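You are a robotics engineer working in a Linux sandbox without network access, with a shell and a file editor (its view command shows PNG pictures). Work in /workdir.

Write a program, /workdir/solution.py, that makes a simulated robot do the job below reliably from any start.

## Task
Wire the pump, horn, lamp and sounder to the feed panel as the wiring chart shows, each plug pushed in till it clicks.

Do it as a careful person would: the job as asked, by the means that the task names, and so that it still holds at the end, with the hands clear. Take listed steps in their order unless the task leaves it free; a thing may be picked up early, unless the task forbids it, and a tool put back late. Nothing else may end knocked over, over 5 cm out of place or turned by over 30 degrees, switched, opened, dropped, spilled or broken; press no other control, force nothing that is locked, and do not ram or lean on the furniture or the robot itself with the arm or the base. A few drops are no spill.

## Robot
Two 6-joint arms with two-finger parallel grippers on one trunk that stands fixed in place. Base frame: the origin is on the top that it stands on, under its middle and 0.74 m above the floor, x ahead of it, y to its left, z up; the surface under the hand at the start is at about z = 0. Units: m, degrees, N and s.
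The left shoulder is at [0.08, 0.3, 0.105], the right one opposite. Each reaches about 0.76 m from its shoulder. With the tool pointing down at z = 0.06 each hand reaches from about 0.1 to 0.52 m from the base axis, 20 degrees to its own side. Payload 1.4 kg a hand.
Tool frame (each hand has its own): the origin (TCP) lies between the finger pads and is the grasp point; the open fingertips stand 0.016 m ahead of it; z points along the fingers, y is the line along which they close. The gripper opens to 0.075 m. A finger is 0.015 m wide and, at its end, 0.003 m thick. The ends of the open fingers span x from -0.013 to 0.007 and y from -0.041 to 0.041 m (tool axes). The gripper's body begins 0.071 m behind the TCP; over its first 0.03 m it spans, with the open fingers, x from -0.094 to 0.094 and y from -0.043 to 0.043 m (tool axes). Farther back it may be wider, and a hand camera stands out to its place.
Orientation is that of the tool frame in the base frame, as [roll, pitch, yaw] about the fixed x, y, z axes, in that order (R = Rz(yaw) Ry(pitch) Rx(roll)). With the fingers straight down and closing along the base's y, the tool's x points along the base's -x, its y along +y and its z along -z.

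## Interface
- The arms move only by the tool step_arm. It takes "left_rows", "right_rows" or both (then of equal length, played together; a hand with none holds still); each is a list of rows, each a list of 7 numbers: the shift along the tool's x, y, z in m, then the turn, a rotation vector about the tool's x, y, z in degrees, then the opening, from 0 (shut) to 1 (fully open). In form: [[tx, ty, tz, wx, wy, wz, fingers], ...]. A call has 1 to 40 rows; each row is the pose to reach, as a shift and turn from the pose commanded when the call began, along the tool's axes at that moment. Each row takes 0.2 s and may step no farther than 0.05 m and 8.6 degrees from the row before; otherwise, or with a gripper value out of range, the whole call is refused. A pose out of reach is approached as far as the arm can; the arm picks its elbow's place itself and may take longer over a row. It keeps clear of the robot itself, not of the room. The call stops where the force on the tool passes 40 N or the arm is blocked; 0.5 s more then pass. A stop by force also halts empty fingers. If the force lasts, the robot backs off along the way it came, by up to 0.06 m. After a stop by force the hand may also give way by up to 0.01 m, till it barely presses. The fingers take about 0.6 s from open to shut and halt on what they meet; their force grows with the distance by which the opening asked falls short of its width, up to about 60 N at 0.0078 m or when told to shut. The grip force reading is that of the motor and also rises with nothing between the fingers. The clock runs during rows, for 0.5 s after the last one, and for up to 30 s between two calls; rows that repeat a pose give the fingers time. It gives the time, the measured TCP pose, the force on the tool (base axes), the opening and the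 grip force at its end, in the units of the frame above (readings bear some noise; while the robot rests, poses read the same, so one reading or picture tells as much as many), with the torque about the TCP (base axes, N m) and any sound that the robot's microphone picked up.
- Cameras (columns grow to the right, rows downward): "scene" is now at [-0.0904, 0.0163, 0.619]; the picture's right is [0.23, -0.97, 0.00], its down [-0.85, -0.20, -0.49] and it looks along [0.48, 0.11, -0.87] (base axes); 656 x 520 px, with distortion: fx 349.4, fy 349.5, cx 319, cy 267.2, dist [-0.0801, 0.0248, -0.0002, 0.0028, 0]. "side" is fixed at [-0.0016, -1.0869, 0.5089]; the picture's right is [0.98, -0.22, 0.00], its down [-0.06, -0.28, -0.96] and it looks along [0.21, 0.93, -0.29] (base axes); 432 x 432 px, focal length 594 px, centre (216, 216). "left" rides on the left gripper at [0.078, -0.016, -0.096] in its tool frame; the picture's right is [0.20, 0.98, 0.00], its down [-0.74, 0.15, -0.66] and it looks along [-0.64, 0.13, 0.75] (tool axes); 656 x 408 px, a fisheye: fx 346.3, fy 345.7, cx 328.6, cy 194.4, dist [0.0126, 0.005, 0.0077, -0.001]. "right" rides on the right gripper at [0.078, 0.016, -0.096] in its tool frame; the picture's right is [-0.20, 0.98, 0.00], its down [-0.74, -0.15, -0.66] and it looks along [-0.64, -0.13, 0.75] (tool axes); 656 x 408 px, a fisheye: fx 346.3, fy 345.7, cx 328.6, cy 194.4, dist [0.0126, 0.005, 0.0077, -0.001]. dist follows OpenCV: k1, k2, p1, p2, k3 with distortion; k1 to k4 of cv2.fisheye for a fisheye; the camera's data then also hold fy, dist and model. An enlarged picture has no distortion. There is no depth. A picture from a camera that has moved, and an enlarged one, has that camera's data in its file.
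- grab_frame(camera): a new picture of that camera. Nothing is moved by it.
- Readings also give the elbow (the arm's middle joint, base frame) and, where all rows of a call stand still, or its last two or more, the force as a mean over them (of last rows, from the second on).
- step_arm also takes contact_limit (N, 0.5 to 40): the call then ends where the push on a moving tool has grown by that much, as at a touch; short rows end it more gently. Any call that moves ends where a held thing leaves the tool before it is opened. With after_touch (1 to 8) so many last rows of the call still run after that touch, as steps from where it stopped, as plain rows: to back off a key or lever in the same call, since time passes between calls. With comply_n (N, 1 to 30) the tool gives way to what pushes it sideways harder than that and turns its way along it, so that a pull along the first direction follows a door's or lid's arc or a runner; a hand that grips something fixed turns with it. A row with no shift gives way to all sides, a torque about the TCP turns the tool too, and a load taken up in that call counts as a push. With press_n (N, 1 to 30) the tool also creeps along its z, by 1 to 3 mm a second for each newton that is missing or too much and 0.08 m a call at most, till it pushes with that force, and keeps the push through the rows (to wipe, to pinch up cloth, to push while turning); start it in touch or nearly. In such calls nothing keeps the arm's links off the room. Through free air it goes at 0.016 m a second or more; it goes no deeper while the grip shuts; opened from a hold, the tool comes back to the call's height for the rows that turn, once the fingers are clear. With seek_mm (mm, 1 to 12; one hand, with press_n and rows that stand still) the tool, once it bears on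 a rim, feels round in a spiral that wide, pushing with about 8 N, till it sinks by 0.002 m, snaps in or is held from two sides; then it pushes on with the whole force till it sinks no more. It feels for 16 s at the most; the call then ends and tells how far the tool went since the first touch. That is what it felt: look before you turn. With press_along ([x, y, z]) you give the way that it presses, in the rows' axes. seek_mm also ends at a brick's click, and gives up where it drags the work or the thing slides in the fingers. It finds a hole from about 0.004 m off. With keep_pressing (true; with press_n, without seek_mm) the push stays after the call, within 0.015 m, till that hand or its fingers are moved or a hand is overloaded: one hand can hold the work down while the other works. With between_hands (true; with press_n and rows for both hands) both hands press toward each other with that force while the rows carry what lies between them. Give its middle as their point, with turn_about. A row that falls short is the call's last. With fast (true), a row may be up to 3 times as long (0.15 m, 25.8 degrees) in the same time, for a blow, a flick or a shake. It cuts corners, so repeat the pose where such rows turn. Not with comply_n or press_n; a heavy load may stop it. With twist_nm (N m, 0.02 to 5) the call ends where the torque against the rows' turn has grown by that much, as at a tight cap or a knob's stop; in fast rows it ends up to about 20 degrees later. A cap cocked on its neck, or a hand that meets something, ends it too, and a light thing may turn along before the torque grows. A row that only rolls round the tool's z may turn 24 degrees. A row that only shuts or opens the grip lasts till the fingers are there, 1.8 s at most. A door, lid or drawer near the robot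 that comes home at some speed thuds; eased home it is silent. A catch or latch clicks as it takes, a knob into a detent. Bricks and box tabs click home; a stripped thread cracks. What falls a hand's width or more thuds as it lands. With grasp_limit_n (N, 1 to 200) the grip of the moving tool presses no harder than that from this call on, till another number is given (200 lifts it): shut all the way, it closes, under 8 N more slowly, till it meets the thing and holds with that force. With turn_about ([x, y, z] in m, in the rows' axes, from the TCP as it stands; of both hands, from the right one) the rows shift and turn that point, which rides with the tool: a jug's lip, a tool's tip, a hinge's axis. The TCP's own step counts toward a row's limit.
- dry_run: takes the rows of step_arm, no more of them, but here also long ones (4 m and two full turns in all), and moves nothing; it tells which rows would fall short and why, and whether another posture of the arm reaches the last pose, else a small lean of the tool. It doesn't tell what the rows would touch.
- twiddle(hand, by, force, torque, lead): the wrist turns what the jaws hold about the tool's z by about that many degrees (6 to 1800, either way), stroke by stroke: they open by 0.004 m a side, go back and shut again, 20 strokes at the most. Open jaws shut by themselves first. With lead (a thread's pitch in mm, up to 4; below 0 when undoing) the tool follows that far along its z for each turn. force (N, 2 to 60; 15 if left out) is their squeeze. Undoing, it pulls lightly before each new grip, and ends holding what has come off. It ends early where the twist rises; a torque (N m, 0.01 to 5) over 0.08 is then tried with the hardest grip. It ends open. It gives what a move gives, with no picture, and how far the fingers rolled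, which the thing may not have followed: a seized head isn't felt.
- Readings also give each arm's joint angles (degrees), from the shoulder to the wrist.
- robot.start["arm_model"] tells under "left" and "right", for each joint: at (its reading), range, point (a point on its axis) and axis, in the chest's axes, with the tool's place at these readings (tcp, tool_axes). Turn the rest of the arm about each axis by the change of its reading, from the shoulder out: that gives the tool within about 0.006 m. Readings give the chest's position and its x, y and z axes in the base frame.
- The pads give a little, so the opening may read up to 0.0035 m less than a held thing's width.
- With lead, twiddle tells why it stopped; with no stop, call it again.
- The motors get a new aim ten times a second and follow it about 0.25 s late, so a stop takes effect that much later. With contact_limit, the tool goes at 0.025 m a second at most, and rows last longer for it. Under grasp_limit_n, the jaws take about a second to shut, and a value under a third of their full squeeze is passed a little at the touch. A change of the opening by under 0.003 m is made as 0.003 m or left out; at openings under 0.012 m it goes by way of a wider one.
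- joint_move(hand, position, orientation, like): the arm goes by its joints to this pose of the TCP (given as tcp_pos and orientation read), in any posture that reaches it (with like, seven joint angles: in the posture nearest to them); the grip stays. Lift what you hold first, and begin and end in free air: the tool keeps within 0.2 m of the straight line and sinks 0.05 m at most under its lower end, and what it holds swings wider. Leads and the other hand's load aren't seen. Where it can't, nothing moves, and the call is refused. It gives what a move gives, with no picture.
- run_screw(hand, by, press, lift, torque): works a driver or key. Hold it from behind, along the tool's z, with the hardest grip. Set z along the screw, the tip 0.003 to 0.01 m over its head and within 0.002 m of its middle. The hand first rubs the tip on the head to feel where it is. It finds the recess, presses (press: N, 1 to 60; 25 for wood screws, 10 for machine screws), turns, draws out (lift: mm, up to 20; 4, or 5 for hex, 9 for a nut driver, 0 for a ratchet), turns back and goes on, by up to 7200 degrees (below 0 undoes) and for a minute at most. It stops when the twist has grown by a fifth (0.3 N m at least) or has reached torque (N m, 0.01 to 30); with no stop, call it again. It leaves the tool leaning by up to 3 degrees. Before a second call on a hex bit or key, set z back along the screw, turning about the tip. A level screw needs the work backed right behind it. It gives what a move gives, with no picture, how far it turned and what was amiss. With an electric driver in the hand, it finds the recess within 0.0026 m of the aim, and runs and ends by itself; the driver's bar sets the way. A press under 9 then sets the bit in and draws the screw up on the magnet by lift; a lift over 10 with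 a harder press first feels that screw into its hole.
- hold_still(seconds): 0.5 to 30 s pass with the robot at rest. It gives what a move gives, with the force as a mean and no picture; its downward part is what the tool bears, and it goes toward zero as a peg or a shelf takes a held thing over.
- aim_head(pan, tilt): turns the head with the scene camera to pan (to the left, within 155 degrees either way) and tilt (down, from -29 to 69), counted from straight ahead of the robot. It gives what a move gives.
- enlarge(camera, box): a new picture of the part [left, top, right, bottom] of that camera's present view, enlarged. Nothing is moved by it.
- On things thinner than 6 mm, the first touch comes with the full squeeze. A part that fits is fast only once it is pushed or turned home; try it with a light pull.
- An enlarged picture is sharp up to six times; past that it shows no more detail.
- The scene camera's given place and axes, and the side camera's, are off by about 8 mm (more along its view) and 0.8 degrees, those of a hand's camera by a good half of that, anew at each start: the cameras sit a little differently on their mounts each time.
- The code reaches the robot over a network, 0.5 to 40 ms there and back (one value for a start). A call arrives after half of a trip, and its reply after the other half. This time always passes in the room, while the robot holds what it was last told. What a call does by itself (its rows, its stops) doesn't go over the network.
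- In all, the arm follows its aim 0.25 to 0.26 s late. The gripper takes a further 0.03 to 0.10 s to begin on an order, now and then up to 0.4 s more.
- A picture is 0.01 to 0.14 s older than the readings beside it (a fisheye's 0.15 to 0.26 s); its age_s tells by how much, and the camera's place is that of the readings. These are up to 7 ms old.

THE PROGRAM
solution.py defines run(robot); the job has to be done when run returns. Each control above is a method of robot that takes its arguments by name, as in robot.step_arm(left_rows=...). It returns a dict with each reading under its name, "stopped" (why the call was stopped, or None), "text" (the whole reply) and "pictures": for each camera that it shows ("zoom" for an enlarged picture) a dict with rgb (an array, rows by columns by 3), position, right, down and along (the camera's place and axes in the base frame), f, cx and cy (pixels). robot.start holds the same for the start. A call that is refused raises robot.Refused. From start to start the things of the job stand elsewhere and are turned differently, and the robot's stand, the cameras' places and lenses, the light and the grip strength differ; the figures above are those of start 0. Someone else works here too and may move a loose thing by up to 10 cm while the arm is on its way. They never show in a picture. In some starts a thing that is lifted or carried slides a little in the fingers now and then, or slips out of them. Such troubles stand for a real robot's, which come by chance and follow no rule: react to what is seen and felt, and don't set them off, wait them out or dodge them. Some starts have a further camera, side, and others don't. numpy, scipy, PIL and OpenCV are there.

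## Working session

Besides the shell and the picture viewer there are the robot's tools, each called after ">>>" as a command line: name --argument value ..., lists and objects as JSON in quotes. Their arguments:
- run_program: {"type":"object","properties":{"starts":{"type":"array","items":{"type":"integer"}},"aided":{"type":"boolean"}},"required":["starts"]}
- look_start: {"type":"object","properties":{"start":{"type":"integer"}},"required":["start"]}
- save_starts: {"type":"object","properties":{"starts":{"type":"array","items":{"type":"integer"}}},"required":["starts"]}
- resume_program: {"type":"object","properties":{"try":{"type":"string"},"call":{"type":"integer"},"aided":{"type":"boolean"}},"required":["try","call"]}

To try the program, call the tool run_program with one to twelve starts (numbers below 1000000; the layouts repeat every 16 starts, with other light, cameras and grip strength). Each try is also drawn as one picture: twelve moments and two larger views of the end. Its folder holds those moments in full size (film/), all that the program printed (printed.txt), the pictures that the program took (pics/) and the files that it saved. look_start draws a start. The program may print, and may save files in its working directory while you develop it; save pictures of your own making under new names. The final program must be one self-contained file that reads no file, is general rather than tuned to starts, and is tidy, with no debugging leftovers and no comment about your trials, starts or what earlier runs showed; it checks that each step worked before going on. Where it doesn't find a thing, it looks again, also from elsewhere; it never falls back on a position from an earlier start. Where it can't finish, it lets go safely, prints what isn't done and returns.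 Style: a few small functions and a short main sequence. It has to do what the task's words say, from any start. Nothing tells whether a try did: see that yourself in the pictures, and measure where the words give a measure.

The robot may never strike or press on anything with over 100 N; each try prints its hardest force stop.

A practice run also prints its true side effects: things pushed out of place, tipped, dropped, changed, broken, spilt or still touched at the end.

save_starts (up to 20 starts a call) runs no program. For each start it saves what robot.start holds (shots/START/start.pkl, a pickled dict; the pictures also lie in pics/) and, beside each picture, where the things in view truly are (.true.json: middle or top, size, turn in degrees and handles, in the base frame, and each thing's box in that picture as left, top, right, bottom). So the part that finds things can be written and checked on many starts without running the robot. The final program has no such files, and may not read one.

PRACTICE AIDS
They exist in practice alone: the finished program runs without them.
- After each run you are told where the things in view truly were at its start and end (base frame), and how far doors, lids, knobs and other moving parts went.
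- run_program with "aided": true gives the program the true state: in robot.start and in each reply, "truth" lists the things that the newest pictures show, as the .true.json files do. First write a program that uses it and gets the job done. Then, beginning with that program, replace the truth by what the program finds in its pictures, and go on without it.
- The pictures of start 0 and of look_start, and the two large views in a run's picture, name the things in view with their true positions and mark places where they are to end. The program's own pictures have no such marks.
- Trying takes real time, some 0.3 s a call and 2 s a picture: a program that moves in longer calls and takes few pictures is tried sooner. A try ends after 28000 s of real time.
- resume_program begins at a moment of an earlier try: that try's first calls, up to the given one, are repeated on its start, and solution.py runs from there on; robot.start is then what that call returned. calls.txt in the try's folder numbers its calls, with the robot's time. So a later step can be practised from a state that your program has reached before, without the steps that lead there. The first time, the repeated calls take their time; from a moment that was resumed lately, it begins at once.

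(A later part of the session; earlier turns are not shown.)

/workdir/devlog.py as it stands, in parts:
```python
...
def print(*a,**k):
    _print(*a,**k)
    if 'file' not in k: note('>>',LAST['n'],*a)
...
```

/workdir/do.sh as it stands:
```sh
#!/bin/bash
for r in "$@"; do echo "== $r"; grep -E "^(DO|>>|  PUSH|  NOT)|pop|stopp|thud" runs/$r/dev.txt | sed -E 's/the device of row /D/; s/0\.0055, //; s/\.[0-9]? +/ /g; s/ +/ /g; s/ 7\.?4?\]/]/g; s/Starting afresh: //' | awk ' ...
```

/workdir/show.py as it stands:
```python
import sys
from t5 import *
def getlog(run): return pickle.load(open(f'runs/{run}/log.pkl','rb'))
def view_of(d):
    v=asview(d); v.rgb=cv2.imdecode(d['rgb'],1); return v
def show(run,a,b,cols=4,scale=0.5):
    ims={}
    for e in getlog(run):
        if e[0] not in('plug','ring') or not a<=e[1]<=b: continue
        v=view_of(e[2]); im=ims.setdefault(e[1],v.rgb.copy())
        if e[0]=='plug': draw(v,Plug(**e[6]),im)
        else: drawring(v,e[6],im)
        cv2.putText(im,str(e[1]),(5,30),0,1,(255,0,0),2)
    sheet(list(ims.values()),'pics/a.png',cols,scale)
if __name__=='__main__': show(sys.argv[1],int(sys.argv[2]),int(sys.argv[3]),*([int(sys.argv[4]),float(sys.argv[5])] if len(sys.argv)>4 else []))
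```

View /workdir/pics/a.png

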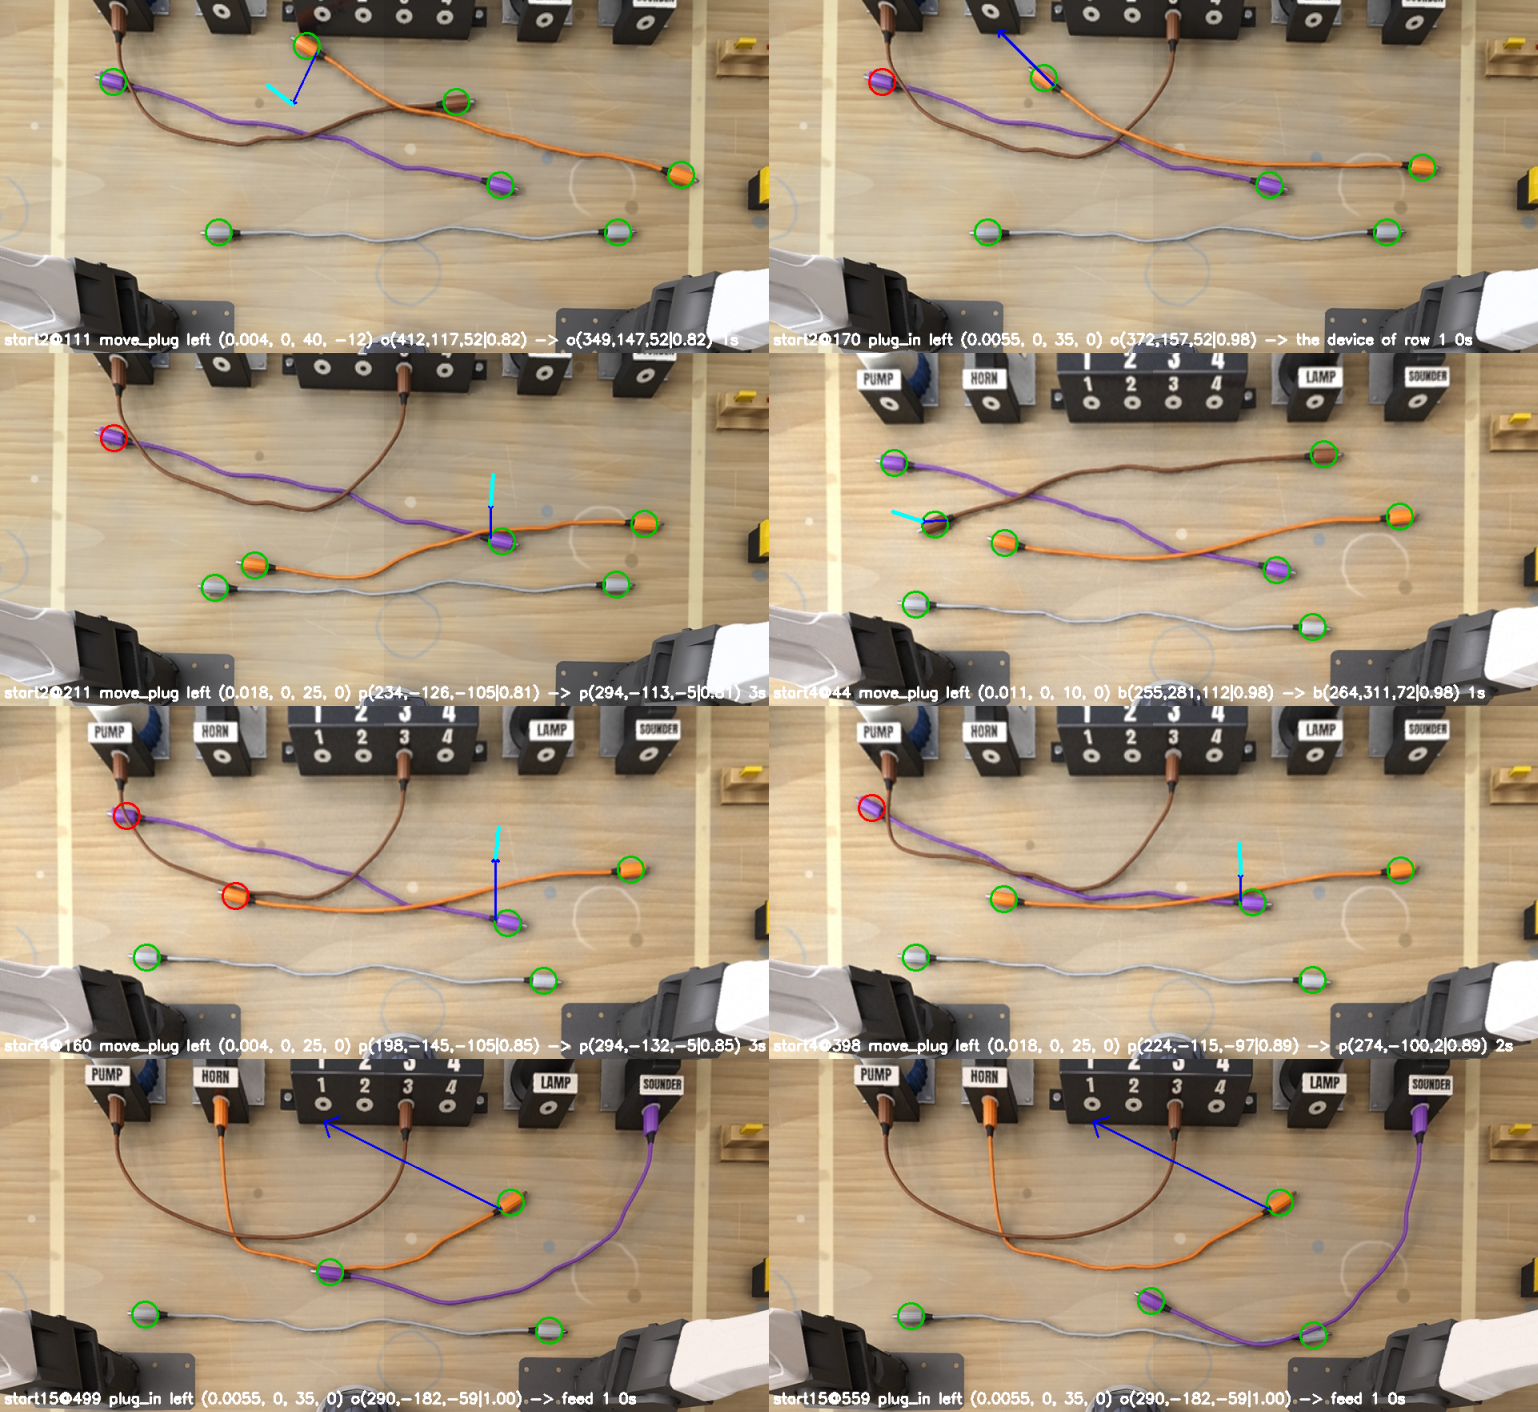

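>>> run_program --starts '[17,18,19,20,22,23,24,25,26,27,29,31]' --aided true

```text
start 17: the program ran to its end; ended at 1500 s after 1071 calls; force stops 0; side effects: none; picture: runs/026_start17/film.png
truly, at the start (base frame, m): orange lead middle [0.293, 0.152, 0.004]; orange plug middle [0.343, 0.392, 0.007], turned -9.0 degrees; orange plug middle [0.251, -0.089, 0.007], turned 169.0 degrees; grey lead middle [0.151, 0.036, 0.003]; grey plug middle [0.138, 0.281, 0.008], turned 3.0 degrees; grey plug middle [0.166, -0.208, 0.008], turned -177.0 degrees; brown lead middle [0.34, 0.069, 0.003]; brown plug middle [0.347, 0.314, 0.008], turned -2.0 degrees; brown plug middle [0.333, -0.176, 0.008], turned -3.0 degrees; purple lead middle [0.317, 0.162, 0.009]; purple plug middle [0.294, 0.405, 0.007], turned 179.0 degrees; purple plug middle [0.32, -0.08, 0.007], turned -9.0 degrees; yellow fuse middle [0.36, -0.365, 0.022], turned -90.0 degrees; red fuse middle [0.36, -0.405, 0.022], turned -90.0 degrees; blue fuse middle [0.36, -0.445, 0.022], turned -90.0 degrees; fuse rack middle [0.36, -0.445, 0.011], turned 0.0 degrees
truly, at the end (base frame, m): orange lead middle [0.249, 0.163, 0.015]; orange plug middle [0.36, 0.26, 0.034], turned -93.0 degrees; orange plug middle [0.36, 0.142, 0.034], turned -88.0 degrees; grey lead middle [0.239, -0.012, 0.014]; grey plug middle [0.36, 0.094, 0.034], turned -92.0 degrees; grey plug middle [0.36, -0.12, 0.034], turned -11.0 degrees; brown lead middle [0.289, 0.189, 0.02]; brown plug middle [0.36, 0.38, 0.034], turned 90.0 degrees; brown plug middle [0.358, 0.047, 0.034], turned -81.0 degrees; purple lead middle [0.242, -0.118, 0.015]; purple plug middle [0.358, -0.002, 0.033], turned 91.0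 degrees; purple plug middle [0.36, -0.24, 0.034], turned 90.0 degrees; green scrap tray middle [0.195, 0.64, 0.013], turned -90.0 degrees; white rocker switch middle [0.19, -0.515, 0.017], turned -98.0 degrees; blue rocker switch middle [0.19, -0.457, 0.017], turned -94.0 degrees; green rocker switch middle [0.268, -0.515, 0.017], turned -86.0 degrees
Starting afresh: the brown plug cannot be made out.
Starting afresh: the brown plug cannot be made out.
Starting afresh: the brown plug cannot be made out.
Starting afresh: the brown plug cannot be made out.
Starting afresh: the brown plug cannot be made out.
Starting afresh: the brown plug cannot be made out.
Starting afresh: the brown plug cannot be made out.
Starting afresh: the brown plug cannot be made out.
Starting afresh: the fingers do not hold the grey lead as they should.
Starting afresh: the fingers do not hold the grey lead as they should.
All plugs are seated.

start 18: the program ran to its end; ended at 1371 s after 913 calls; force stops 0; side effects: none; picture: runs/026_start18/film.png
truly, at the start (base frame, m): orange lead middle [0.319, -0.112, 0.005]; orange plug middle [0.408, 0.113, 0.007], turned -29.0 degrees; orange plug middle [0.26, -0.35, 0.007], turned 162.0 degrees; grey lead middle [0.182, -0.028, 0.003]; grey plug middle [0.176, 0.217, 0.008], turned 1.0 degrees; grey plug middle [0.188, -0.273, 0.008], turned -178.0 degrees; brown lead middle [0.357, -0.033, 0.003]; brown plug middle [0.364, 0.211, 0.008], turned -8.0 degrees; brown plug middle [0.351, -0.277, 0.008], turned 176.0 degrees; purple lead middle [0.3, 0.111, 0.003]; purple plug middle [0.358, 0.349, 0.008], turned -14.0 degrees; purple plug middle [0.243, -0.127, 0.008], turned 166.0 degrees; yellow fuse middle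 [0.41, -0.415, 0.022], turned -90.0 degrees; red fuse middle [0.41, -0.455, 0.022], turned -90.0 degrees; blue fuse middle [0.41, -0.495, 0.022], turned -90.0 degrees; fuse rack middle [0.41, -0.495, 0.011], turned 0.0 degrees
truly, at the end (base frame, m): orange lead middle [0.284, 0.152, 0.015]; orange plug middle [0.41, 0.21, 0.034], turned -91.0 degrees; orange plug middle [0.41, 0.092, 0.034], turned -86.0 degrees; grey lead middle [0.29, -0.06, 0.015]; grey plug middle [0.41, 0.044, 0.034], turned -92.0 degrees; grey plug middle [0.409, -0.17, 0.034], turned -88.0 degrees; brown lead middle [0.335, 0.149, 0.023]; brown plug middle [0.409, 0.329, 0.034], turned 91.0 degrees; brown plug middle [0.41, -0.004, 0.034], turned 87.0 degrees; purple lead middle [0.292, -0.171, 0.014]; purple plug middle [0.41, -0.052, 0.034], turned 90.0 degrees; purple plug middle [0.41, -0.29, 0.034], turned 89.0 degrees; new blue valve middle [0.055, 0.61, 0.013], turned -90.0 degrees; deck wash pump middle [0.172, 0.78, 0.065], turned -90.0 degrees; new red valve middle [0.125, 0.61, 0.013], turned -90.0 degrees; green scrap tray middle [0.245, 0.59, 0.013], turned -90.0 degrees
All plugs are seated.

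start 19: the program ran to its end; ended at 786 s after 594 calls; force stops 0; side effects: none; picture: runs/026_start19/film.png
truly, at the start (base frame, m): orange lead middle [0.29, -0.145, 0.004]; orange plug middle [0.25, 0.089, 0.007], turned 24.0 degrees; orange plug middle [0.261, -0.385, 0.007], turned 168.0 degrees; grey lead middle [0.188, -0.131, 0.003]; grey plug middle [0.219, 0.112, 0.008], turned -7.0 degrees; grey plug middle [0.157, -0.374, 0.008], turned 173.0 degrees; brown lead middle [0.36, 0.059, 0.003]; brown plug middle [0.358, 0.303, 0.008], turned 0.0 degrees; brown plug middle [0.362, -0.186, 0.008], turned -180.0 degrees; purple lead middle [0.244, -0.063, 0.004]; purple plug middle [0.229, 0.182, 0.007], turned 3.0 degrees; purple plug middle [0.264, -0.307, 0.007], turned -176.0 degrees; yellow fuse middle [0.41, -0.465, 0.022], turned -90.0 degrees; red fuse middle [0.41, -0.505, 0.022], turned -90.0 degrees; blue fuse middle [0.41, -0.545, 0.022], turned -90.0 degrees; fuse rack middle [0.41, -0.545, 0.011], turned 0.0 degrees
truly, at the end (base frame, m): orange lead middle [0.292, 0.072, 0.014]; orange plug middle [0.41, 0.16, 0.034], turned -91.0 degrees; orange plug middle [0.41, 0.042, 0.033], turned -84.0 degrees; grey lead middle [0.305, -0.096, 0.02]; grey plug middle [0.41, -0.006, 0.034], turned 92.0 degrees; grey plug middle [0.409, -0.219, 0.034], turned -90.0 degrees; brown lead middle [0.315, 0.117, 0.013]; brown plug middle [0.41, 0.28, 0.034], turned -91.0 degrees; brown plug middle [0.41, -0.054, 0.034], turned -87.0 degrees; purple lead middle [0.293, -0.222, 0.016]; purple plug middle [0.41, -0.102, 0.034], turned -90.0 degrees; purple plug middle [0.41, -0.34, 0.034], turned -89.0 degrees; deck wash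 pump middle [0.172, 0.73, 0.065], turned -90.0 degrees; new blue valve middle [0.055, 0.56, 0.013], turned -90.0 degrees; white rocker switch middle [0.24, -0.615, 0.017], turned -98.0 degrees; blue rocker switch middle [0.24, -0.557, 0.017], turned -94.0 degrees
All plugs are seated.

start 20: the program ran to its end; ended at 4329 s after 2070 calls; force stops 1, the hardest at 45 N; side effects: none; picture: runs/026_start20/film.png
truly, at the start (base frame, m): orange lead middle [0.226, -0.04, 0.007]; orange plug middle [0.226, 0.202, 0.007], turned 166.0 degrees; orange plug middle [0.256, -0.282, 0.007], turned 6.0 degrees; grey lead middle [0.135, 0.068, 0.003]; grey plug middle [0.151, 0.313, 0.008], turned -4.0 degrees; grey plug middle [0.12, -0.176, 0.008], turned 176.0 degrees; brown lead middle [0.308, 0.053, 0.004]; brown plug middle [0.249, 0.289, 0.007], turned 22.0 degrees; brown plug middle [0.331, -0.189, 0.007], turned -178.0 degrees; purple lead middle [0.261, 0.102, 0.003]; purple plug middle [0.323, 0.338, 0.008], turned 173.0 degrees; purple plug middle [0.192, -0.133, 0.008], turned -14.0 degrees; yellow fuse middle [0.36, -0.415, 0.022], turned -90.0 degrees; red fuse middle [0.36, -0.455, 0.022], turned -90.0 degrees; blue fuse middle [0.36, -0.495, 0.022], turned -90.0 degrees; fuse rack middle [0.36, -0.495, 0.011], turned 0.0 degrees
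truly, at the end (base frame, m): orange lead middle [0.242, 0.123, 0.018]; orange plug middle [0.36, 0.21, 0.034], turned 89.0 degrees; orange plug middle [0.36, 0.092, 0.034], turned 92.0 degrees; grey lead middle [0.244, -0.045, 0.015]; grey plug middle [0.36, 0.044, 0.033], turned 93.0 degrees; grey plug middle [0.36, -0.17, 0.034], turned -58.0 degrees; brown lead middle [0.208, 0.228, 0.009]; brown plug middle [0.359, 0.33, 0.033], turned -98.0 degrees; brown plug middle [0.253, 0.039, 0.007], turned -149.0 degrees; purple lead middle [0.249, -0.155, 0.013]; purple plug middle [0.36, -0.052, 0.034], turned 91.0 degrees; purple plug middle [0.36, -0.29, 0.034], turned 84.0 degrees; new blue valve middle [0.005, 0.61, 0.013], turned -90.0 degrees; new red valve middle [0.075, 0.61, 0.013], turned -90.0 degrees; white rocker switch middle [0.19, -0.565, 0.017], turned -98.0 degrees; blue rocker switch middle [0.19, -0.507, 0.017], turned -94.0 degrees
Starting afresh: the brown lead is not where it was seen.
Starting afresh: the left arm was stopped: stopped in row 4 (left hand): the force on the tool passed its limit at 45 N (the readings are from after the stop); the commanded pose is now the measured one.
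Starting afresh: the socket's ring cannot be made out.
Starting afresh: the brown lead is not where it was seen.
Starting afresh: the brown lead is not where it was seen.
Starting afresh: the brown lead is not where it was seen.
Starting afresh: the brown lead is not where it was seen.
Starting afresh: the brown lead is not where it was seen.
Starting afresh: the brown lead is not where it was seen.
Starting afresh: the brown lead is not where it was seen.
Starting afresh: the brown lead is not where it was seen.
Starting afresh: the brown lead is not where it was seen.
Starting afresh: the brown lead is not where it was seen.
Starting afresh: the brown lead is not where it was seen.
Starting afresh: the brown lead is not where it was seen.
Starting afresh: the brown lead is not where it was seen.
Starting afresh: the brown lead is not where it was seen.
Starting afresh: the brown lead is not where it was seen.
Starting afresh: the brown lead is not where it was seen.
Starting afresh: the brown lead is not where it was seen.
Starting afresh: the brown lead is not where it was seen.
Starting afresh: the brown lead is not where it was seen.
Starting afresh: the brown lead is not where it was seen.
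Starting afresh: the brown lead is not where it was seen.
Starting afresh: the brown lead is not where it was seen.
Starting afresh: the brown lead is not where it was seen.
Starting afresh: the brown lead is not where it was seen.
Starting afresh: the brown lead is not where it was seen.
Starting afresh: the brown lead is not where it was seen.
Starting afresh: the brown lead is not where it was seen.
Starting afresh: the brown lead is not where it was seen.
Starting afresh: the brown lead is not where it was seen.
Starting afresh: the brown lead is not where it was seen.
Not done: brown plug in feed 3

start 22: the program ran to its end; ended at 1126 s after 873 calls; force stops 0; side effects: none; picture: runs/026_start22/film.png
truly, at the start (base frame, m): orange lead middle [0.303, -0.098, 0.004]; orange plug middle [0.323, 0.146, 0.007], turned 177.0 degrees; orange plug middle [0.273, -0.341, 0.007], turned -5.0 degrees; grey lead middle [0.215, 0.1, 0.003]; grey plug middle [0.253, 0.342, 0.008], turned -9.0 degrees; grey plug middle [0.178, -0.142, 0.008], turned 171.0 degrees; brown lead middle [0.33, -0.017, 0.003]; brown plug middle [0.313, 0.227, 0.008], turned -177.0 degrees; brown plug middle [0.349, -0.261, 0.008], turned 2.0 degrees; purple lead middle [0.152, 0.019, 0.003]; purple plug middle [0.165, 0.263, 0.008], turned -3.0 degrees; purple plug middle [0.14, -0.226, 0.008], turned 177.0 degrees; yellow fuse middle [0.36, -0.415, 0.022], turned -90.0 degrees; red fuse middle [0.36, -0.455, 0.022], turned -90.0 degrees; blue fuse middle [0.36, -0.495, 0.022], turned -90.0 degrees; fuse rack middle [0.36, -0.495, 0.011], turned 0.0 degrees
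truly, at the end (base frame, m): orange lead middle [0.234, 0.153, 0.016]; orange plug middle [0.36, 0.21, 0.034], turned 90.0 degrees; orange plug middle [0.36, 0.092, 0.035], turned 95.0 degrees; grey lead middle [0.238, -0.05, 0.016]; grey plug middle [0.36, 0.044, 0.034], turned 93.0 degrees; grey plug middle [0.357, -0.169, 0.034], turned -98.0 degrees; brown lead middle [0.266, 0.166, 0.013]; brown plug middle [0.36, 0.33, 0.034], turned -91.0 degrees; brown plug middle [0.36, -0.004, 0.034], turned -85.0 degrees; purple lead middle [0.263, -0.124, 0.028]; purple plug middle [0.357, -0.051, 0.034], turned 90.0 degrees; purple plug middle [0.359, -0.289, 0.034], turned 86.0 degrees; deck wash pump middle [0.122, 0.78, 0.065], turned -90.0 degrees; new red valve middle [0.075, 0.61, 0.013], turned -90.0 degrees; white rocker switch middle [0.19, -0.565, 0.017], turned -98.0 degrees; black pump head middle [0.075, 0.95, 0.02], turned 0.0 degrees
Starting afresh: a pose is out of the left arm's reach.
Starting afresh: the fingers do not hold the orange lead as they should.
Starting afresh: the fingers do not hold the orange lead as they should.
Starting afresh: the left arm fell short of its aim.
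All plugs are seated.

start 23: the program ran to its end; ended at 998 s after 773 calls; force stops 0; side effects: none; picture: runs/026_start23/film.png
truly, at the start (base frame, m): orange lead middle [0.335, 0.022, 0.003]; orange plug middle [0.342, 0.267, 0.008], turned -1.0 degrees; orange plug middle [0.33, -0.223, 0.008], turned -2.0 degrees; grey lead middle [0.128, 0.025, 0.003]; grey plug middle [0.129, 0.27, 0.008], turned 0.0 degrees; grey plug middle [0.127, -0.22, 0.008], turned 180.0 degrees; brown lead middle [0.275, -0.013, 0.003]; brown plug middle [0.291, 0.231, 0.008], turned -4.0 degrees; brown plug middle [0.258, -0.257, 0.008], turned 176.0 degrees; purple lead middle [0.283, 0.124, 0.004]; purple plug middle [0.278, 0.368, 0.007], turned -1.0 degrees; purple plug middle [0.339, -0.11, 0.007], turned -155.0 degrees; yellow fuse middle [0.36, -0.415, 0.022], turned -90.0 degrees; red fuse middle [0.36, -0.455, 0.022], turned -90.0 degrees; blue fuse middle [0.36, -0.495, 0.022], turned -90.0 degrees; fuse rack middle [0.36, -0.495, 0.011], turned 0.0 degrees
truly, at the end (base frame, m): orange lead middle [0.235, 0.142, 0.015]; orange plug middle [0.36, 0.21, 0.034], turned -91.0 degrees; orange plug middle [0.36, 0.092, 0.034], turned -86.0 degrees; grey lead middle [0.242, -0.057, 0.013]; grey plug middle [0.359, 0.044, 0.033], turned 96.0 degrees; grey plug middle [0.36, -0.17, 0.033], turned 86.0 degrees; brown lead middle [0.266, 0.155, 0.019]; brown plug middle [0.36, 0.33, 0.034], turned 91.0 degrees; brown plug middle [0.36, -0.004, 0.034], turned -88.0 degrees; purple lead middle [0.242, -0.166, 0.016]; purple plug middle [0.36, -0.052, 0.034], turned -93.0 degrees; purple plug middle [0.359, -0.289, 0.034], turned -90.0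 degrees; new blue valve middle [0.005, 0.61, 0.013], turned -90.0 degrees; deck wash pump middle [0.122, 0.78, 0.065], turned -90.0 degrees; new red valve middle [0.075, 0.61, 0.013], turned -90.0 degrees; white rocker switch middle [0.19, -0.565, 0.017], turned -98.0 degrees
All plugs are seated.

start 24: the program ran to its end; ended at 1262 s after 838 calls; force stops 0; side effects: none; picture: runs/026_start24/film.png
truly, at the start (base frame, m): orange lead middle [0.249, -0.018, 0.005]; orange plug middle [0.299, 0.22, 0.007], turned -7.0 degrees; orange plug middle [0.195, -0.256, 0.007], turned 170.0 degrees; grey lead middle [0.12, -0.098, 0.003]; grey plug middle [0.113, 0.147, 0.008], turned 2.0 degrees; grey plug middle [0.128, -0.343, 0.008], turned -178.0 degrees; brown lead middle [0.261, 0.055, 0.007]; brown plug middle [0.251, 0.298, 0.007], turned -173.0 degrees; brown plug middle [0.261, -0.188, 0.007], turned 1.0 degrees; purple lead middle [0.226, 0.148, 0.005]; purple plug middle [0.172, 0.387, 0.007], turned -167.0 degrees; purple plug middle [0.293, -0.087, 0.008], turned 32.0 degrees; yellow fuse middle [0.31, -0.415, 0.022], turned -90.0 degrees; red fuse middle [0.31, -0.455, 0.022], turned -90.0 degrees; blue fuse middle [0.31, -0.495, 0.022], turned -90.0 degrees; fuse rack middle [0.31, -0.495, 0.011], turned 0.0 degrees
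truly, at the end (base frame, m): orange lead middle [0.201, 0.102, 0.017]; orange plug middle [0.31, 0.21, 0.034], turned -91.0 degrees; orange plug middle [0.31, 0.092, 0.034], turned -87.0 degrees; grey lead middle [0.214, -0.09, 0.021]; grey plug middle [0.31, 0.044, 0.034], turned -92.0 degrees; grey plug middle [0.31, -0.17, 0.034], turned -89.0 degrees; brown lead middle [0.211, 0.16, 0.018]; brown plug middle [0.31, 0.33, 0.034], turned 90.0 degrees; brown plug middle [0.308, -0.004, 0.034], turned 89.0 degrees; purple lead middle [0.194, -0.167, 0.013]; purple plug middle [0.31, -0.052, 0.034], turned -93.0 degrees; purple plug middle [0.31, -0.29, 0.034], turned 70.0 degrees; deck wash pump middle [0.072, 0.78, 0.065], turned -90.0 degrees; new red valve middle [0.025, 0.61, 0.013], turned -90.0 degrees; new blue valve middle [-0.045, 0.61, 0.013], turned -90.0 degrees; green scrap tray middle [0.145, 0.59, 0.013], turned -90.0 degrees
All plugs are seated.

start 25: the program ran to its end; ended at 1228 s after 871 calls; force stops 0; side effects: none; picture: runs/026_start25/film.png
truly, at the start (base frame, m): orange lead middle [0.231, -0.131, 0.003]; orange plug middle [0.221, 0.113, 0.008], turned 2.0 degrees; orange plug middle [0.241, -0.376, 0.008], turned -178.0 degrees; grey lead middle [0.148, -0.087, 0.003]; grey plug middle [0.166, 0.157, 0.008], turned -4.0 degrees; brown lead middle [0.34, 0.026, 0.003]; brown plug middle [0.344, 0.271, 0.008], turned -1.0 degrees; brown plug middle [0.337, -0.219, 0.008], turned 179.0 degrees; purple lead middle [0.275, -0.029, 0.003]; purple plug middle [0.259, 0.215, 0.008], turned 4.0 degrees; purple plug middle [0.293, -0.273, 0.008], turned -176.0 degrees; yellow fuse middle [0.36, -0.465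, 0.022], turned -90.0 degrees; red fuse middle [0.36, -0.505, 0.022], turned -90.0 degrees; blue fuse middle [0.36, -0.545, 0.022], turned -90.0 degrees; fuse rack middle [0.36, -0.545, 0.011], turned 0.0 degrees; green fuse middle [0.36, -0.585, 0.022], turned -90.0 degrees
truly, at the end (base frame, m): orange lead middle [0.246, 0.093, 0.02]; orange plug middle [0.356, 0.161, 0.034], turned -110.0 degrees; orange plug middle [0.36, 0.042, 0.034], turned 91.0 degrees; grey lead middle [0.245, -0.095, 0.018]; grey plug middle [0.36, -0.006, 0.034], turned -94.0 degrees; grey plug middle [0.36, -0.22, 0.034], turned -90.0 degrees; brown lead middle [0.289, 0.118, 0.013]; brown plug middle [0.36, 0.28, 0.034], turned -93.0 degrees; brown plug middle [0.36, -0.054, 0.034], turned 88.0 degrees; purple lead middle [0.244, -0.215, 0.013]; purple plug middle [0.36, -0.102, 0.034], turned -109.0 degrees; purple plug middle [0.36, -0.34, 0.034], turned -86.0 degrees; deck wash pump middle [0.122, 0.73, 0.065], turned -90.0 degrees; new blue valve middle [0.005, 0.56, 0.013], turned -90.0 degrees; new red valve middle [0.075, 0.56, 0.013], turned -90.0 degrees; white rocker switch middle [0.19, -0.615, 0.017], turned -98.0 degrees
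Starting afresh: a pose is out of the left arm's reach.
Starting afresh: a pose is out of the left arm's reach.
Starting afresh: the left arm fell short of its aim.
All plugs are seated.

start 26: the program ran to its end; ended at 921 s after 603 calls; force stops 0; side effects: none; picture: runs/026_start26/film.png
truly, at the start (base frame, m): orange lead middle [0.294, 0.034, 0.007]; orange plug middle [0.335, 0.276, 0.007], turned -9.0 degrees; orange plug middle [0.263, -0.21, 0.007], turned 173.0 degrees; grey lead middle [0.141, 0.239, 0.003]; grey plug middle [0.204, 0.475, 0.008], turned -15.0 degrees; grey plug middle [0.079, 0.002, 0.008], turned 165.0 degrees; brown lead middle [0.322, 0.133, 0.004]; brown plug middle [0.292, 0.375, 0.007], turned 6.0 degrees; brown plug middle [0.322, -0.11, 0.007], turned 168.0 degrees; purple lead middle [0.261, 0.239, 0.003]; purple plug middle [0.258, 0.483, 0.008], turned 1.0 degrees; purple plug middle [0.265, -0.006, 0.008], turned -179.0 degrees; yellow fuse middle [0.36, -0.315, 0.022], turned -90.0 degrees; red fuse middle [0.36, -0.355, 0.022], turned -90.0 degrees; blue fuse middle [0.36, -0.395, 0.022], turned -90.0 degrees; fuse rack middle [0.36, -0.395, 0.011], turned 0.0 degrees
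truly, at the end (base frame, m): orange lead middle [0.282, 0.221, 0.018]; orange plug middle [0.359, 0.309, 0.034], turned -88.0 degrees; orange plug middle [0.358, 0.192, 0.034], turned -89.0 degrees; grey lead middle [0.239, 0.038, 0.015]; grey plug middle [0.36, 0.144, 0.033], turned 94.0 degrees; grey plug middle [0.36, -0.07, 0.034], turned 86.0 degrees; brown lead middle [0.266, 0.261, 0.013]; brown plug middle [0.36, 0.43, 0.034], turned -93.0 degrees; brown plug middle [0.36, 0.096, 0.034], turned -88.0 degrees; purple lead middle [0.251, -0.089, 0.012]; purple plug middle [0.36, 0.048, 0.034], turned 93.0 degrees; purple plug middle [0.36, -0.19, 0.034], turned 87.0 degrees; green scrap tray middle [0.195, 0.69, 0.013], turned -90.0 degrees; white rocker switch middle [0.19, -0.465, 0.017], turned -98.0 degrees; blue rocker switch middle [0.19, -0.407, 0.017], turned -94.0 degrees; green rocker switch middle [0.268, -0.465, 0.017], turned -86.0 degrees
Starting afresh: the brown plug cannot be made out.
All plugs are seated.

start 27: the program ran to its end; ended at 940 s after 657 calls; force stops 0; side effects: none; picture: runs/026_start27/film.png
truly, at the start (base frame, m): orange lead middle [0.386, -0.003, 0.003]; orange plug middle [0.377, 0.242, 0.008], turned 2.0 degrees; orange plug middle [0.396, -0.248, 0.008], turned -178.0 degrees; grey lead middle [0.205, -0.022, 0.003]; grey plug middle [0.212, 0.221, 0.008], turned 2.0 degrees; grey plug middle [0.232, -0.264, 0.008], turned -166.0 degrees; brown lead middle [0.35, -0.009, 0.003]; brown plug middle [0.344, 0.235, 0.008], turned 1.0 degrees; brown plug middle [0.356, -0.254, 0.008], turned -179.0 degrees; purple lead middle [0.203, -0.1, 0.005]; purple plug middle [0.261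, 0.137, 0.007], turned 170.0 degrees; purple plug middle [0.167, -0.34, 0.007], turned 2.0 degrees; yellow fuse middle [0.41, -0.465, 0.022], turned -90.0 degrees; red fuse middle [0.41, -0.505, 0.022], turned -90.0 degrees; blue fuse middle [0.41, -0.545, 0.022], turned -90.0 degrees; fuse rack middle [0.41, -0.545, 0.011], turned 0.0 degrees
truly, at the end (base frame, m): orange lead middle [0.287, 0.085, 0.016]; orange plug middle [0.41, 0.16, 0.034], turned -91.0 degrees; orange plug middle [0.41, 0.042, 0.034], turned -87.0 degrees; grey lead middle [0.289, -0.112, 0.014]; grey plug middle [0.41, -0.006, 0.034], turned 94.0 degrees; grey plug middle [0.41, -0.22, 0.034], turned -77.0 degrees; brown lead middle [0.316, 0.111, 0.013]; brown plug middle [0.41, 0.28, 0.034], turned -91.0 degrees; brown plug middle [0.41, -0.054, 0.034], turned -88.0 degrees; purple lead middle [0.293, -0.216, 0.016]; purple plug middle [0.41, -0.102, 0.034], turned -91.0 degrees; purple plug middle [0.41, -0.34, 0.034], turned -91.0 degrees; deck wash pump middle [0.172, 0.73, 0.065], turned -90.0 degrees; new blue valve middle [0.055, 0.56, 0.013], turned -90.0 degrees; white rocker switch middle [0.24, -0.615, 0.017], turned -98.0 degrees; blue rocker switch middle [0.24, -0.557, 0.017], turned -94.0 degrees
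Starting afresh: a pose is out of the right arm's reach.
Starting afresh: a pose is out of the right arm's reach.
All plugs are seated.

start 29: the program ran to its end; ended at 1762 s after 1279 calls; force stops 0; side effects: none; picture: runs/026_start29/film.png
truly, at the start (base frame, m): orange lead middle [0.388, -0.134, 0.003]; orange plug middle [0.376, 0.111, 0.008], turned 3.0 degrees; orange plug middle [0.4, -0.378, 0.008], turned -177.0 degrees; grey lead middle [0.165, 0.017, 0.003]; grey plug middle [0.196, 0.26, 0.008], turned -7.0 degrees; grey plug middle [0.135, -0.226, 0.008], turned 173.0 degrees; brown lead middle [0.352, -0.043, 0.003]; brown plug middle [0.333, 0.201, 0.008], turned 4.0 degrees; brown plug middle [0.372, -0.287, 0.008], turned 5.0 degrees; purple lead middle [0.336, 0.089, 0.004]; purple plug middle [0.298, 0.33, 0.007], turned 8.0 degrees; purple plug middle [0.411, -0.142, 0.007], turned -156.0 degrees; yellow fuse middle [0.41, -0.465, 0.022], turned -90.0 degrees; red fuse middle [0.41, -0.505, 0.022], turned -90.0 degrees; blue fuse middle [0.41, -0.545, 0.022], turned -90.0 degrees; fuse rack middle [0.41, -0.545, 0.011], turned 0.0 degrees
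truly, at the end (base frame, m): orange lead middle [0.285, 0.083, 0.015]; orange plug middle [0.41, 0.16, 0.034], turned 90.0 degrees; orange plug middle [0.41, 0.042, 0.034], turned 88.0 degrees; grey lead middle [0.314, -0.141, 0.019]; grey plug middle [0.41, -0.006, 0.034], turned 91.0 degrees; grey plug middle [0.41, -0.22, 0.034], turned 56.0 degrees; brown lead middle [0.314, 0.114, 0.015]; brown plug middle [0.41, 0.28, 0.034], turned 91.0 degrees; brown plug middle [0.41, -0.054, 0.035], turned 94.0 degrees; purple lead middle [0.295, -0.231, 0.013]; purple plug middle [0.41, -0.102, 0.034], turned -93.0 degrees; purple plug middle [0.41, -0.34, 0.034], turned -88.0 degrees; deck wash pump middle [0.172, 0.73, 0.065], turned -90.0 degrees; new blue valve middle [0.055, 0.56, 0.013], turned -90.0 degrees; white rocker switch middle [0.24, -0.615, 0.017], turned -98.0 degrees; blue rocker switch middle [0.24, -0.557, 0.017], turned -94.0 degrees
Starting afresh: the orange plug cannot be brought to its socket as it is held.
Starting afresh: the orange plug cannot be brought to its socket as it is held.
Starting afresh: the orange plug cannot be brought to its socket as it is held.
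Starting afresh: the orange plug cannot be brought to its socket as it is held.
Starting afresh: the fingers did not get round the purple plug.
All plugs are seated.

start 31: the program ran to its end; ended at 1351 s after 1156 calls; force stops 0; side effects: none; picture: runs/026_start31/film.png
truly, at the start (base frame, m): orange lead middle [0.27, 0.074, 0.003]; orange plug middle [0.281, 0.319, 0.008], turned -2.0 degrees; orange plug middle [0.261, -0.17, 0.008], turned 178.0 degrees; grey lead middle [0.132, 0.011, 0.003]; grey plug middle [0.14, 0.256, 0.008], turned -2.0 degrees; grey plug middle [0.125, -0.233, 0.008], turned 178.0 degrees; brown lead middle [0.299, -0.146, 0.003]; brown plug middle [0.342, 0.095, 0.008], turned -10.0 degrees; brown plug middle [0.256, -0.387, 0.008], turned 170.0 degrees; purple lead middle [0.226, 0.026, 0.003]; purple plug middle [0.232, 0.271, 0.008], turned -1.0 degrees; purple plug middle [0.22, -0.218, 0.008], turned 178.0 degrees; yellow fuse middle [0.36, -0.465, 0.022], turned -90.0 degrees; red fuse middle [0.36, -0.505, 0.022], turned -90.0 degrees; blue fuse middle [0.36, -0.545, 0.022], turned -90.0 degrees; fuse rack middle [0.36, -0.545, 0.011], turned 0.0 degrees
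truly, at the end (base frame, m): orange lead middle [0.237, 0.105, 0.014]; orange plug middle [0.36, 0.16, 0.034], turned 91.0 degrees; orange plug middle [0.36, 0.042, 0.034], turned 88.0 degrees; grey lead middle [0.239, -0.11, 0.016]; grey plug middle [0.36, -0.006, 0.034], turned 90.0 degrees; grey plug middle [0.36, -0.22, 0.034], turned 90.0 degrees; brown lead middle [0.263, 0.112, 0.016]; brown plug middle [0.36, 0.28, 0.034], turned 91.0 degrees; brown plug middle [0.36, -0.054, 0.034], turned 86.0 degrees; purple lead middle [0.242, -0.217, 0.014]; purple plug middle [0.36, -0.102, 0.034], turned 93.0 degrees; purple plug middle [0.359, -0.34, 0.034], turned 89.0 degrees; new blue valve middle [0.005, 0.56, 0.013], turned -90.0 degrees; new red valve middle [0.075, 0.56, 0.013], turned -90.0 degrees; black pump head middle [0.075, 0.9, 0.02], turned 0.0 degrees; white rocker switch middle [0.19, -0.615, 0.017], turned -98.0 degrees
Starting afresh: the fingers did not get round the grey plug.
Starting afresh: the fingers did not get round the grey plug.
Starting afresh: the fingers do not hold the grey lead as they should.
All plugs are seated.
```

```bash
cd /workdir && cat > t21.py <<'E'
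# depth history of seated plugs
from show import *
for run in sys.argv[1:]:
    L=getlog(run); print('==',run); last={}
    face=None
    for e in L:
        if e[0]=='step' and e[3].get('truth'):
            T=e[3]['truth']
            for t in T:
                if 'rack' in t['name'] and face is None: face=t['centre'][0]
            for t in T:
                if t['name'].endswith('plug') and face and abs(t['centre'][2]-.034)<.004 and t['centre'][0]>face-.008:
                    k=(t['name'][:-5],round(t['centre'][1]/.024)); d=round((t['centre'][0]-face)*1e3,1)
                    if k not in last or abs(last[k][-1][1]-d)>=.8: last.setdefault(k,[]).append((e[1],d))
    for k,v in last.items():
        if v[-1][1]<-1.2: print(k,v)
    print([ (e[2],e[4][0]) for e in L if e[0]=='push'])
E
python3 t21.py 026_start{17,22,24,25,26}; ./do.sh 026_start{17,22,25}
```

```text
== 026_start17
('brown', 2) [(468, -6.0), (469, -5.0), (470, 0.0), (719, -1.0), (730, -2.0)]
('purple', 0) [(893, -7.0), (894, -5.0), (895, -3.0), (900, -2.0)]
[(89, 'o'), (327, 'p'), (471, 'b'), (575, 'g'), (675, 'o'), (792, 'b'), (901, 'p'), (1063, 'g')]
== 026_start22
('grey', -7) [(306, -7.0), (307, -6.0), (308, 0.0), (746, -3.0)]
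('purple', -2) [(587, -7.0), (588, -5.0), (589, 0.0), (746, -1.0), (749, -3.0)]
[(142, 'b'), (252, 'o'), (309, 'g'), (365, 'b'), (533, 'p'), (590, 'p'), (710, 'g'), (865, 'o')]
== 026_start24
('brown', 0) [(318, -7.0), (319, -5.0), (320, -2.0)]
[(115, 'o'), (197, 'p'), (264, 'b'), (321, 'b'), (383, 'o'), (492, 'g'), (686, 'p'), (830, 'g')]
== 026_start25
('orange', 7) [(201, -7.0), (202, -5.0), (203, -4.0), (204, 0.0), (689, -1.0), (690, -2.0), (692, -3.0), (738, -4.0), (747, -3.0), (749, -4.0)]
[(94, 'b'), (148, 'p'), (205, 'o'), (266, 'p'), (462, 'g'), (518, 'g'), (805, 'o'), (863, 'b')]
== 026_start26
('orange', 8) [(281, -7.0), (282, -2.0)]
[(92, 'o'), (173, 'b'), (230, 'p'), (283, 'o'), (357, 'g'), (430, 'b'), (542, 'p'), (595, 'g')]
== 026_start17

DO 45 plug_in orange left (0, 35, -8) [350 397] 82 -> D1 6s dry-0 T102 P3
DO 102 plug_in brown left (-10, 35, -8) [353 318] 90 -> D3 5s dry-0 T238
>> 113 the brown plug cannot be made out.
DO 125 move_plug brown left (0.018, 0, 25, -12) [353 318] 90 -> [260 378] 90 4s dry-0 T278
>> 141 the brown plug cannot be made out.
DO 155 plug_in brown left (-10, 35, -8) [353 318] 90 -> D3 6s dry-0 T330
>> 162 the brown plug cannot be made out.
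DO 176 move_plug brown left (0.018, 0, 25, -12) [353 318] 90 -> [260 378] 90 6s dry-0 T373
>> 191 the brown plug cannot be made out.
DO 208 move_plug purple left (0.004, 0, 25, 0) [322 -86] -75 -> [ 294 -135] -15 8s dry-0 T436
DO 257 plug_in brown left (-10, 35, -8) [353 318] 90 -> D3 7s dry-0 T541
>> 264 the brown plug cannot be made out.
DO 280 plug_in purple right (0, 35, 0) [ 292 -138] -38 -> D4 8s dry-0 T589 P3
DO 344 move_plug brown left (0.018, 0, 25, -12) [353 318] 90 -> [305 347] 70 7s dry-0 T729
>> 359 the brown plug cannot be made out.
DO 376 plug_in brown left (-10, 35, -8) [353 318] 90 -> D3 7s dry-0 T783
>> 383 the brown plug cannot be made out.
DO 400 move_plug brown left (0.018, 0, 25, -12) [353 318] 90 -> [305 347] 70 8s dry-0 T825
>> 415 the brown plug cannot be made out.
DO 426 plug_in brown left (0, 35, 8) [ 339 -185] -90 -> feed 3 5s dry-0 T878 P4
DO 482 pull_cable brown left (0, 0, 30, 0) [316 237 2.2] 54 -> [276 168 2.2] 54 8s dry-0 T1005
DO 528 plug_in grey left (0, 35, 0) [ 167 -218] -83 -> D2 4s dry-0 T1119 P5
DO 585 pull_cable brown left (0, 0, 10, 0) [273 212 2.2] 60 -> [273 62 2.2] 60 8s dry-0 T1270
DO 632 plug_in orange left (0, 35, 0) [ 256 -147] -90 -> feed 1 4s dry-0 T1393 P4
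DO 692 pull_cable brown left (0, 180, 30, 0) [235 84 2.2] 156 -> [310 -45 2.2] 156 7s dry-1 T1523
DO 744 plug_in brown left (0, 35, 8) [357 233] 38 -> D3 6s dry-1 T1624 P4
DO 804 pull_cable purple left (0, 180, 30, 0) [202 -12 2.2] 102 -> [162 -82 2.2] 102 9s dry-1 T1760
DO 850 plug_in purple right (0, 35, 0) [158 105] 90 -> feed 4 3s dry-1 T1842 P9
DO 911 pull_cable grey right (0, 0, 30, 0) [181 98 2.2] 96 -> [106 -31 2.2] 96 6s dry-1 T1966
>> 933 the fingers do not hold the grey lead as they should.
DO 942 pull_cable grey right (0, 0, 30, 0) [184 96 2.2] 102 -> [109 -33 2.2] 102 6s dry-1 T2031
>> 964 the fingers do not hold the grey lead as they should.
DO 974 pull_cable grey left (0, 180, 30, 0) [186 99 2.2] 96 -> [111 -30 2.2] 96 6s dry-2 T2093
DO 1017 plug_in grey right (0, 35, 8) [201 132] 53 -> feed 2 3s dry-2 T2175 P5
>> 1071 All plugs are seated.
== 026_start22

DO 51 move_plug brown left (0.011, 0, 10, 0) [311 227] 90 -> [289 254] 50 8s dry-0 T106
DO 97 plug_in brown left (-10, 35, 0) [292 263] 75 -> D3 3s dry-0 T214 P4
DO 159 move_plug orange left (0.004, 0, 10, 0) [319 146] 75 -> [292 170] 35 5s dry-0 T325
DO 205 plug_in orange left (0, 35, -8) [288 174] 53 -> D1 4s dry-0 T433 P3
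DO 261 plug_in grey left (0, 35, 0) [ 173 -147] -98 -> D2 4s dry-0 T554 P4
DO 318 plug_in brown left (0, 35, 0) [306 -84] -67 -> feed 3 4s dry-0 T687 P5
DO 387 move_plug purple left (0.004, 0, 40, -12) [ 134 -231] -90 -> [ 269 -317] -50 9s dry-0 T811
>> 405 a pose is out of the left arm's reach.
DO 444 move_plug purple left (0.004, 0, 40, 0) [ 140 -224] -90 -> [ 273 -247] -30 13s dry-0 T902
DO 486 plug_in purple right (0, 35, 0) [ 271 -245] -38 -> D4 3s dry-0 T985 P4
DO 544 plug_in purple right (0, 35, 0) [150 93] 90 -> feed 4 6s dry-0 T1121 P4
DO 602 pull_cable orange left (0, 180, 30, 0) [209 -46 2.2] 102 -> [134 83 2.2] 102 9s dry-0 T1276
>> 626 the fingers do not hold the orange lead as they should.
DO 637 pull_cable orange right (0, 0, 30, 0) [209 -54 2.2] 102 -> [134 75 2.2] 102 8s dry-0 T1352
>> 658 the fingers do not hold the orange lead as they should.
DO 666 plug_in grey right (0, 35, 0) [221 234] 82 -> feed 2 2s dry-0 T1416 P4
DO 725 plug_in orange left (0, 35, 0) [ 244 -185] -83 -> feed 1 5s dry-0 T1521
>> 746 the left arm fell short of its aim.
DO 766 pull_cable orange left (0, 180, 10, 0) [147 31 2.2] 120 -> [ 72 161 2.2] 120 5s dry-4 T1640
DO 819 plug_in orange left (0, 35, 0) [126 30] -60 -> feed 1 2s dry-5 T1734 P3
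>> 873 All plugs are seated.
== 026_start25

DO 49 plug_in brown left (-20, 35, -8) [343 277] 90 -> D3 7s dry-0 T101 P4
DO 103 plug_in purple right (10, 35, 0) [ 297 -266] -83 -> D4 2s dry-0 T234 P4
DO 157 plug_in orange right (0, 35, 0) [224 121] 90 -> D1 3s dry-0 T356 P5
DO 221 plug_in purple right (0, 35, 0) [258 62] 82 -> feed 4 15s dry-0 T540 P4
DO 281 move_plug grey left (0.004, 0, 40, -22) [ 137 -326] -90 -> [ 285 -295] -70 9s dry-0 T676
>> 285 a pose is out of the left arm's reach.
DO 299 move_plug grey left (0.004, 0, 40, -22) [ 137 -326] -90 -> [ 285 -295] -70 12s dry-0 T722
>> 303 a pose is out of the left arm's reach.
DO 317 pull_cable grey left (0, 180, 30, 0) [153 -7 2.2] 78 -> [228 122 2.2] 78 12s dry-0 T767
DO 375 move_plug grey left (0.004, 0, 25, 0) [ 161 -183] -105 -> [ 273 -175] -25 15s dry-1 T852
DO 418 plug_in grey right (0, 35, 0) [ 268 -182] -38 -> D2 4s dry-1 T956 P3
DO 471 plug_in grey right (0, 35, 0) [179 157] 90 -> feed 2 5s dry-1 T1084 P5
DO 530 pull_cable orange right (0, 0, 30, 0) [200 -86 2.2] 84 -> [269 -46 2.2] 84 4s dry-1 T1231
DO 592 pull_cable orange right (0, 0, 30, 0) [ 257 -124 2.2] 42 -> [ 337 -124 2.2] 42 5s dry-1 T1403
DO 666 pull_cable brown left (0, 180, 10, 0) [315 82 2.2] 84 -> [315 232 2.2] 84 7s dry-1 T1545
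>> 689 the left arm fell short of its aim.
DO 713 pull_cable brown left (0, 180, 30, 0) [301 82 2.2] 90 -> [226 212 2.2] 90 6s dry-1 T1641
DO 759 plug_in orange left (0, 35, 0) [ 239 -115] -83 -> feed 1 3s dry-1 T1734 P4
DO 816 plug_in brown left (0, 35, 0) [228 -34] -75 -> feed 3 2s dry-1 T1861 P5
>> 871 All plugs are seated.
```

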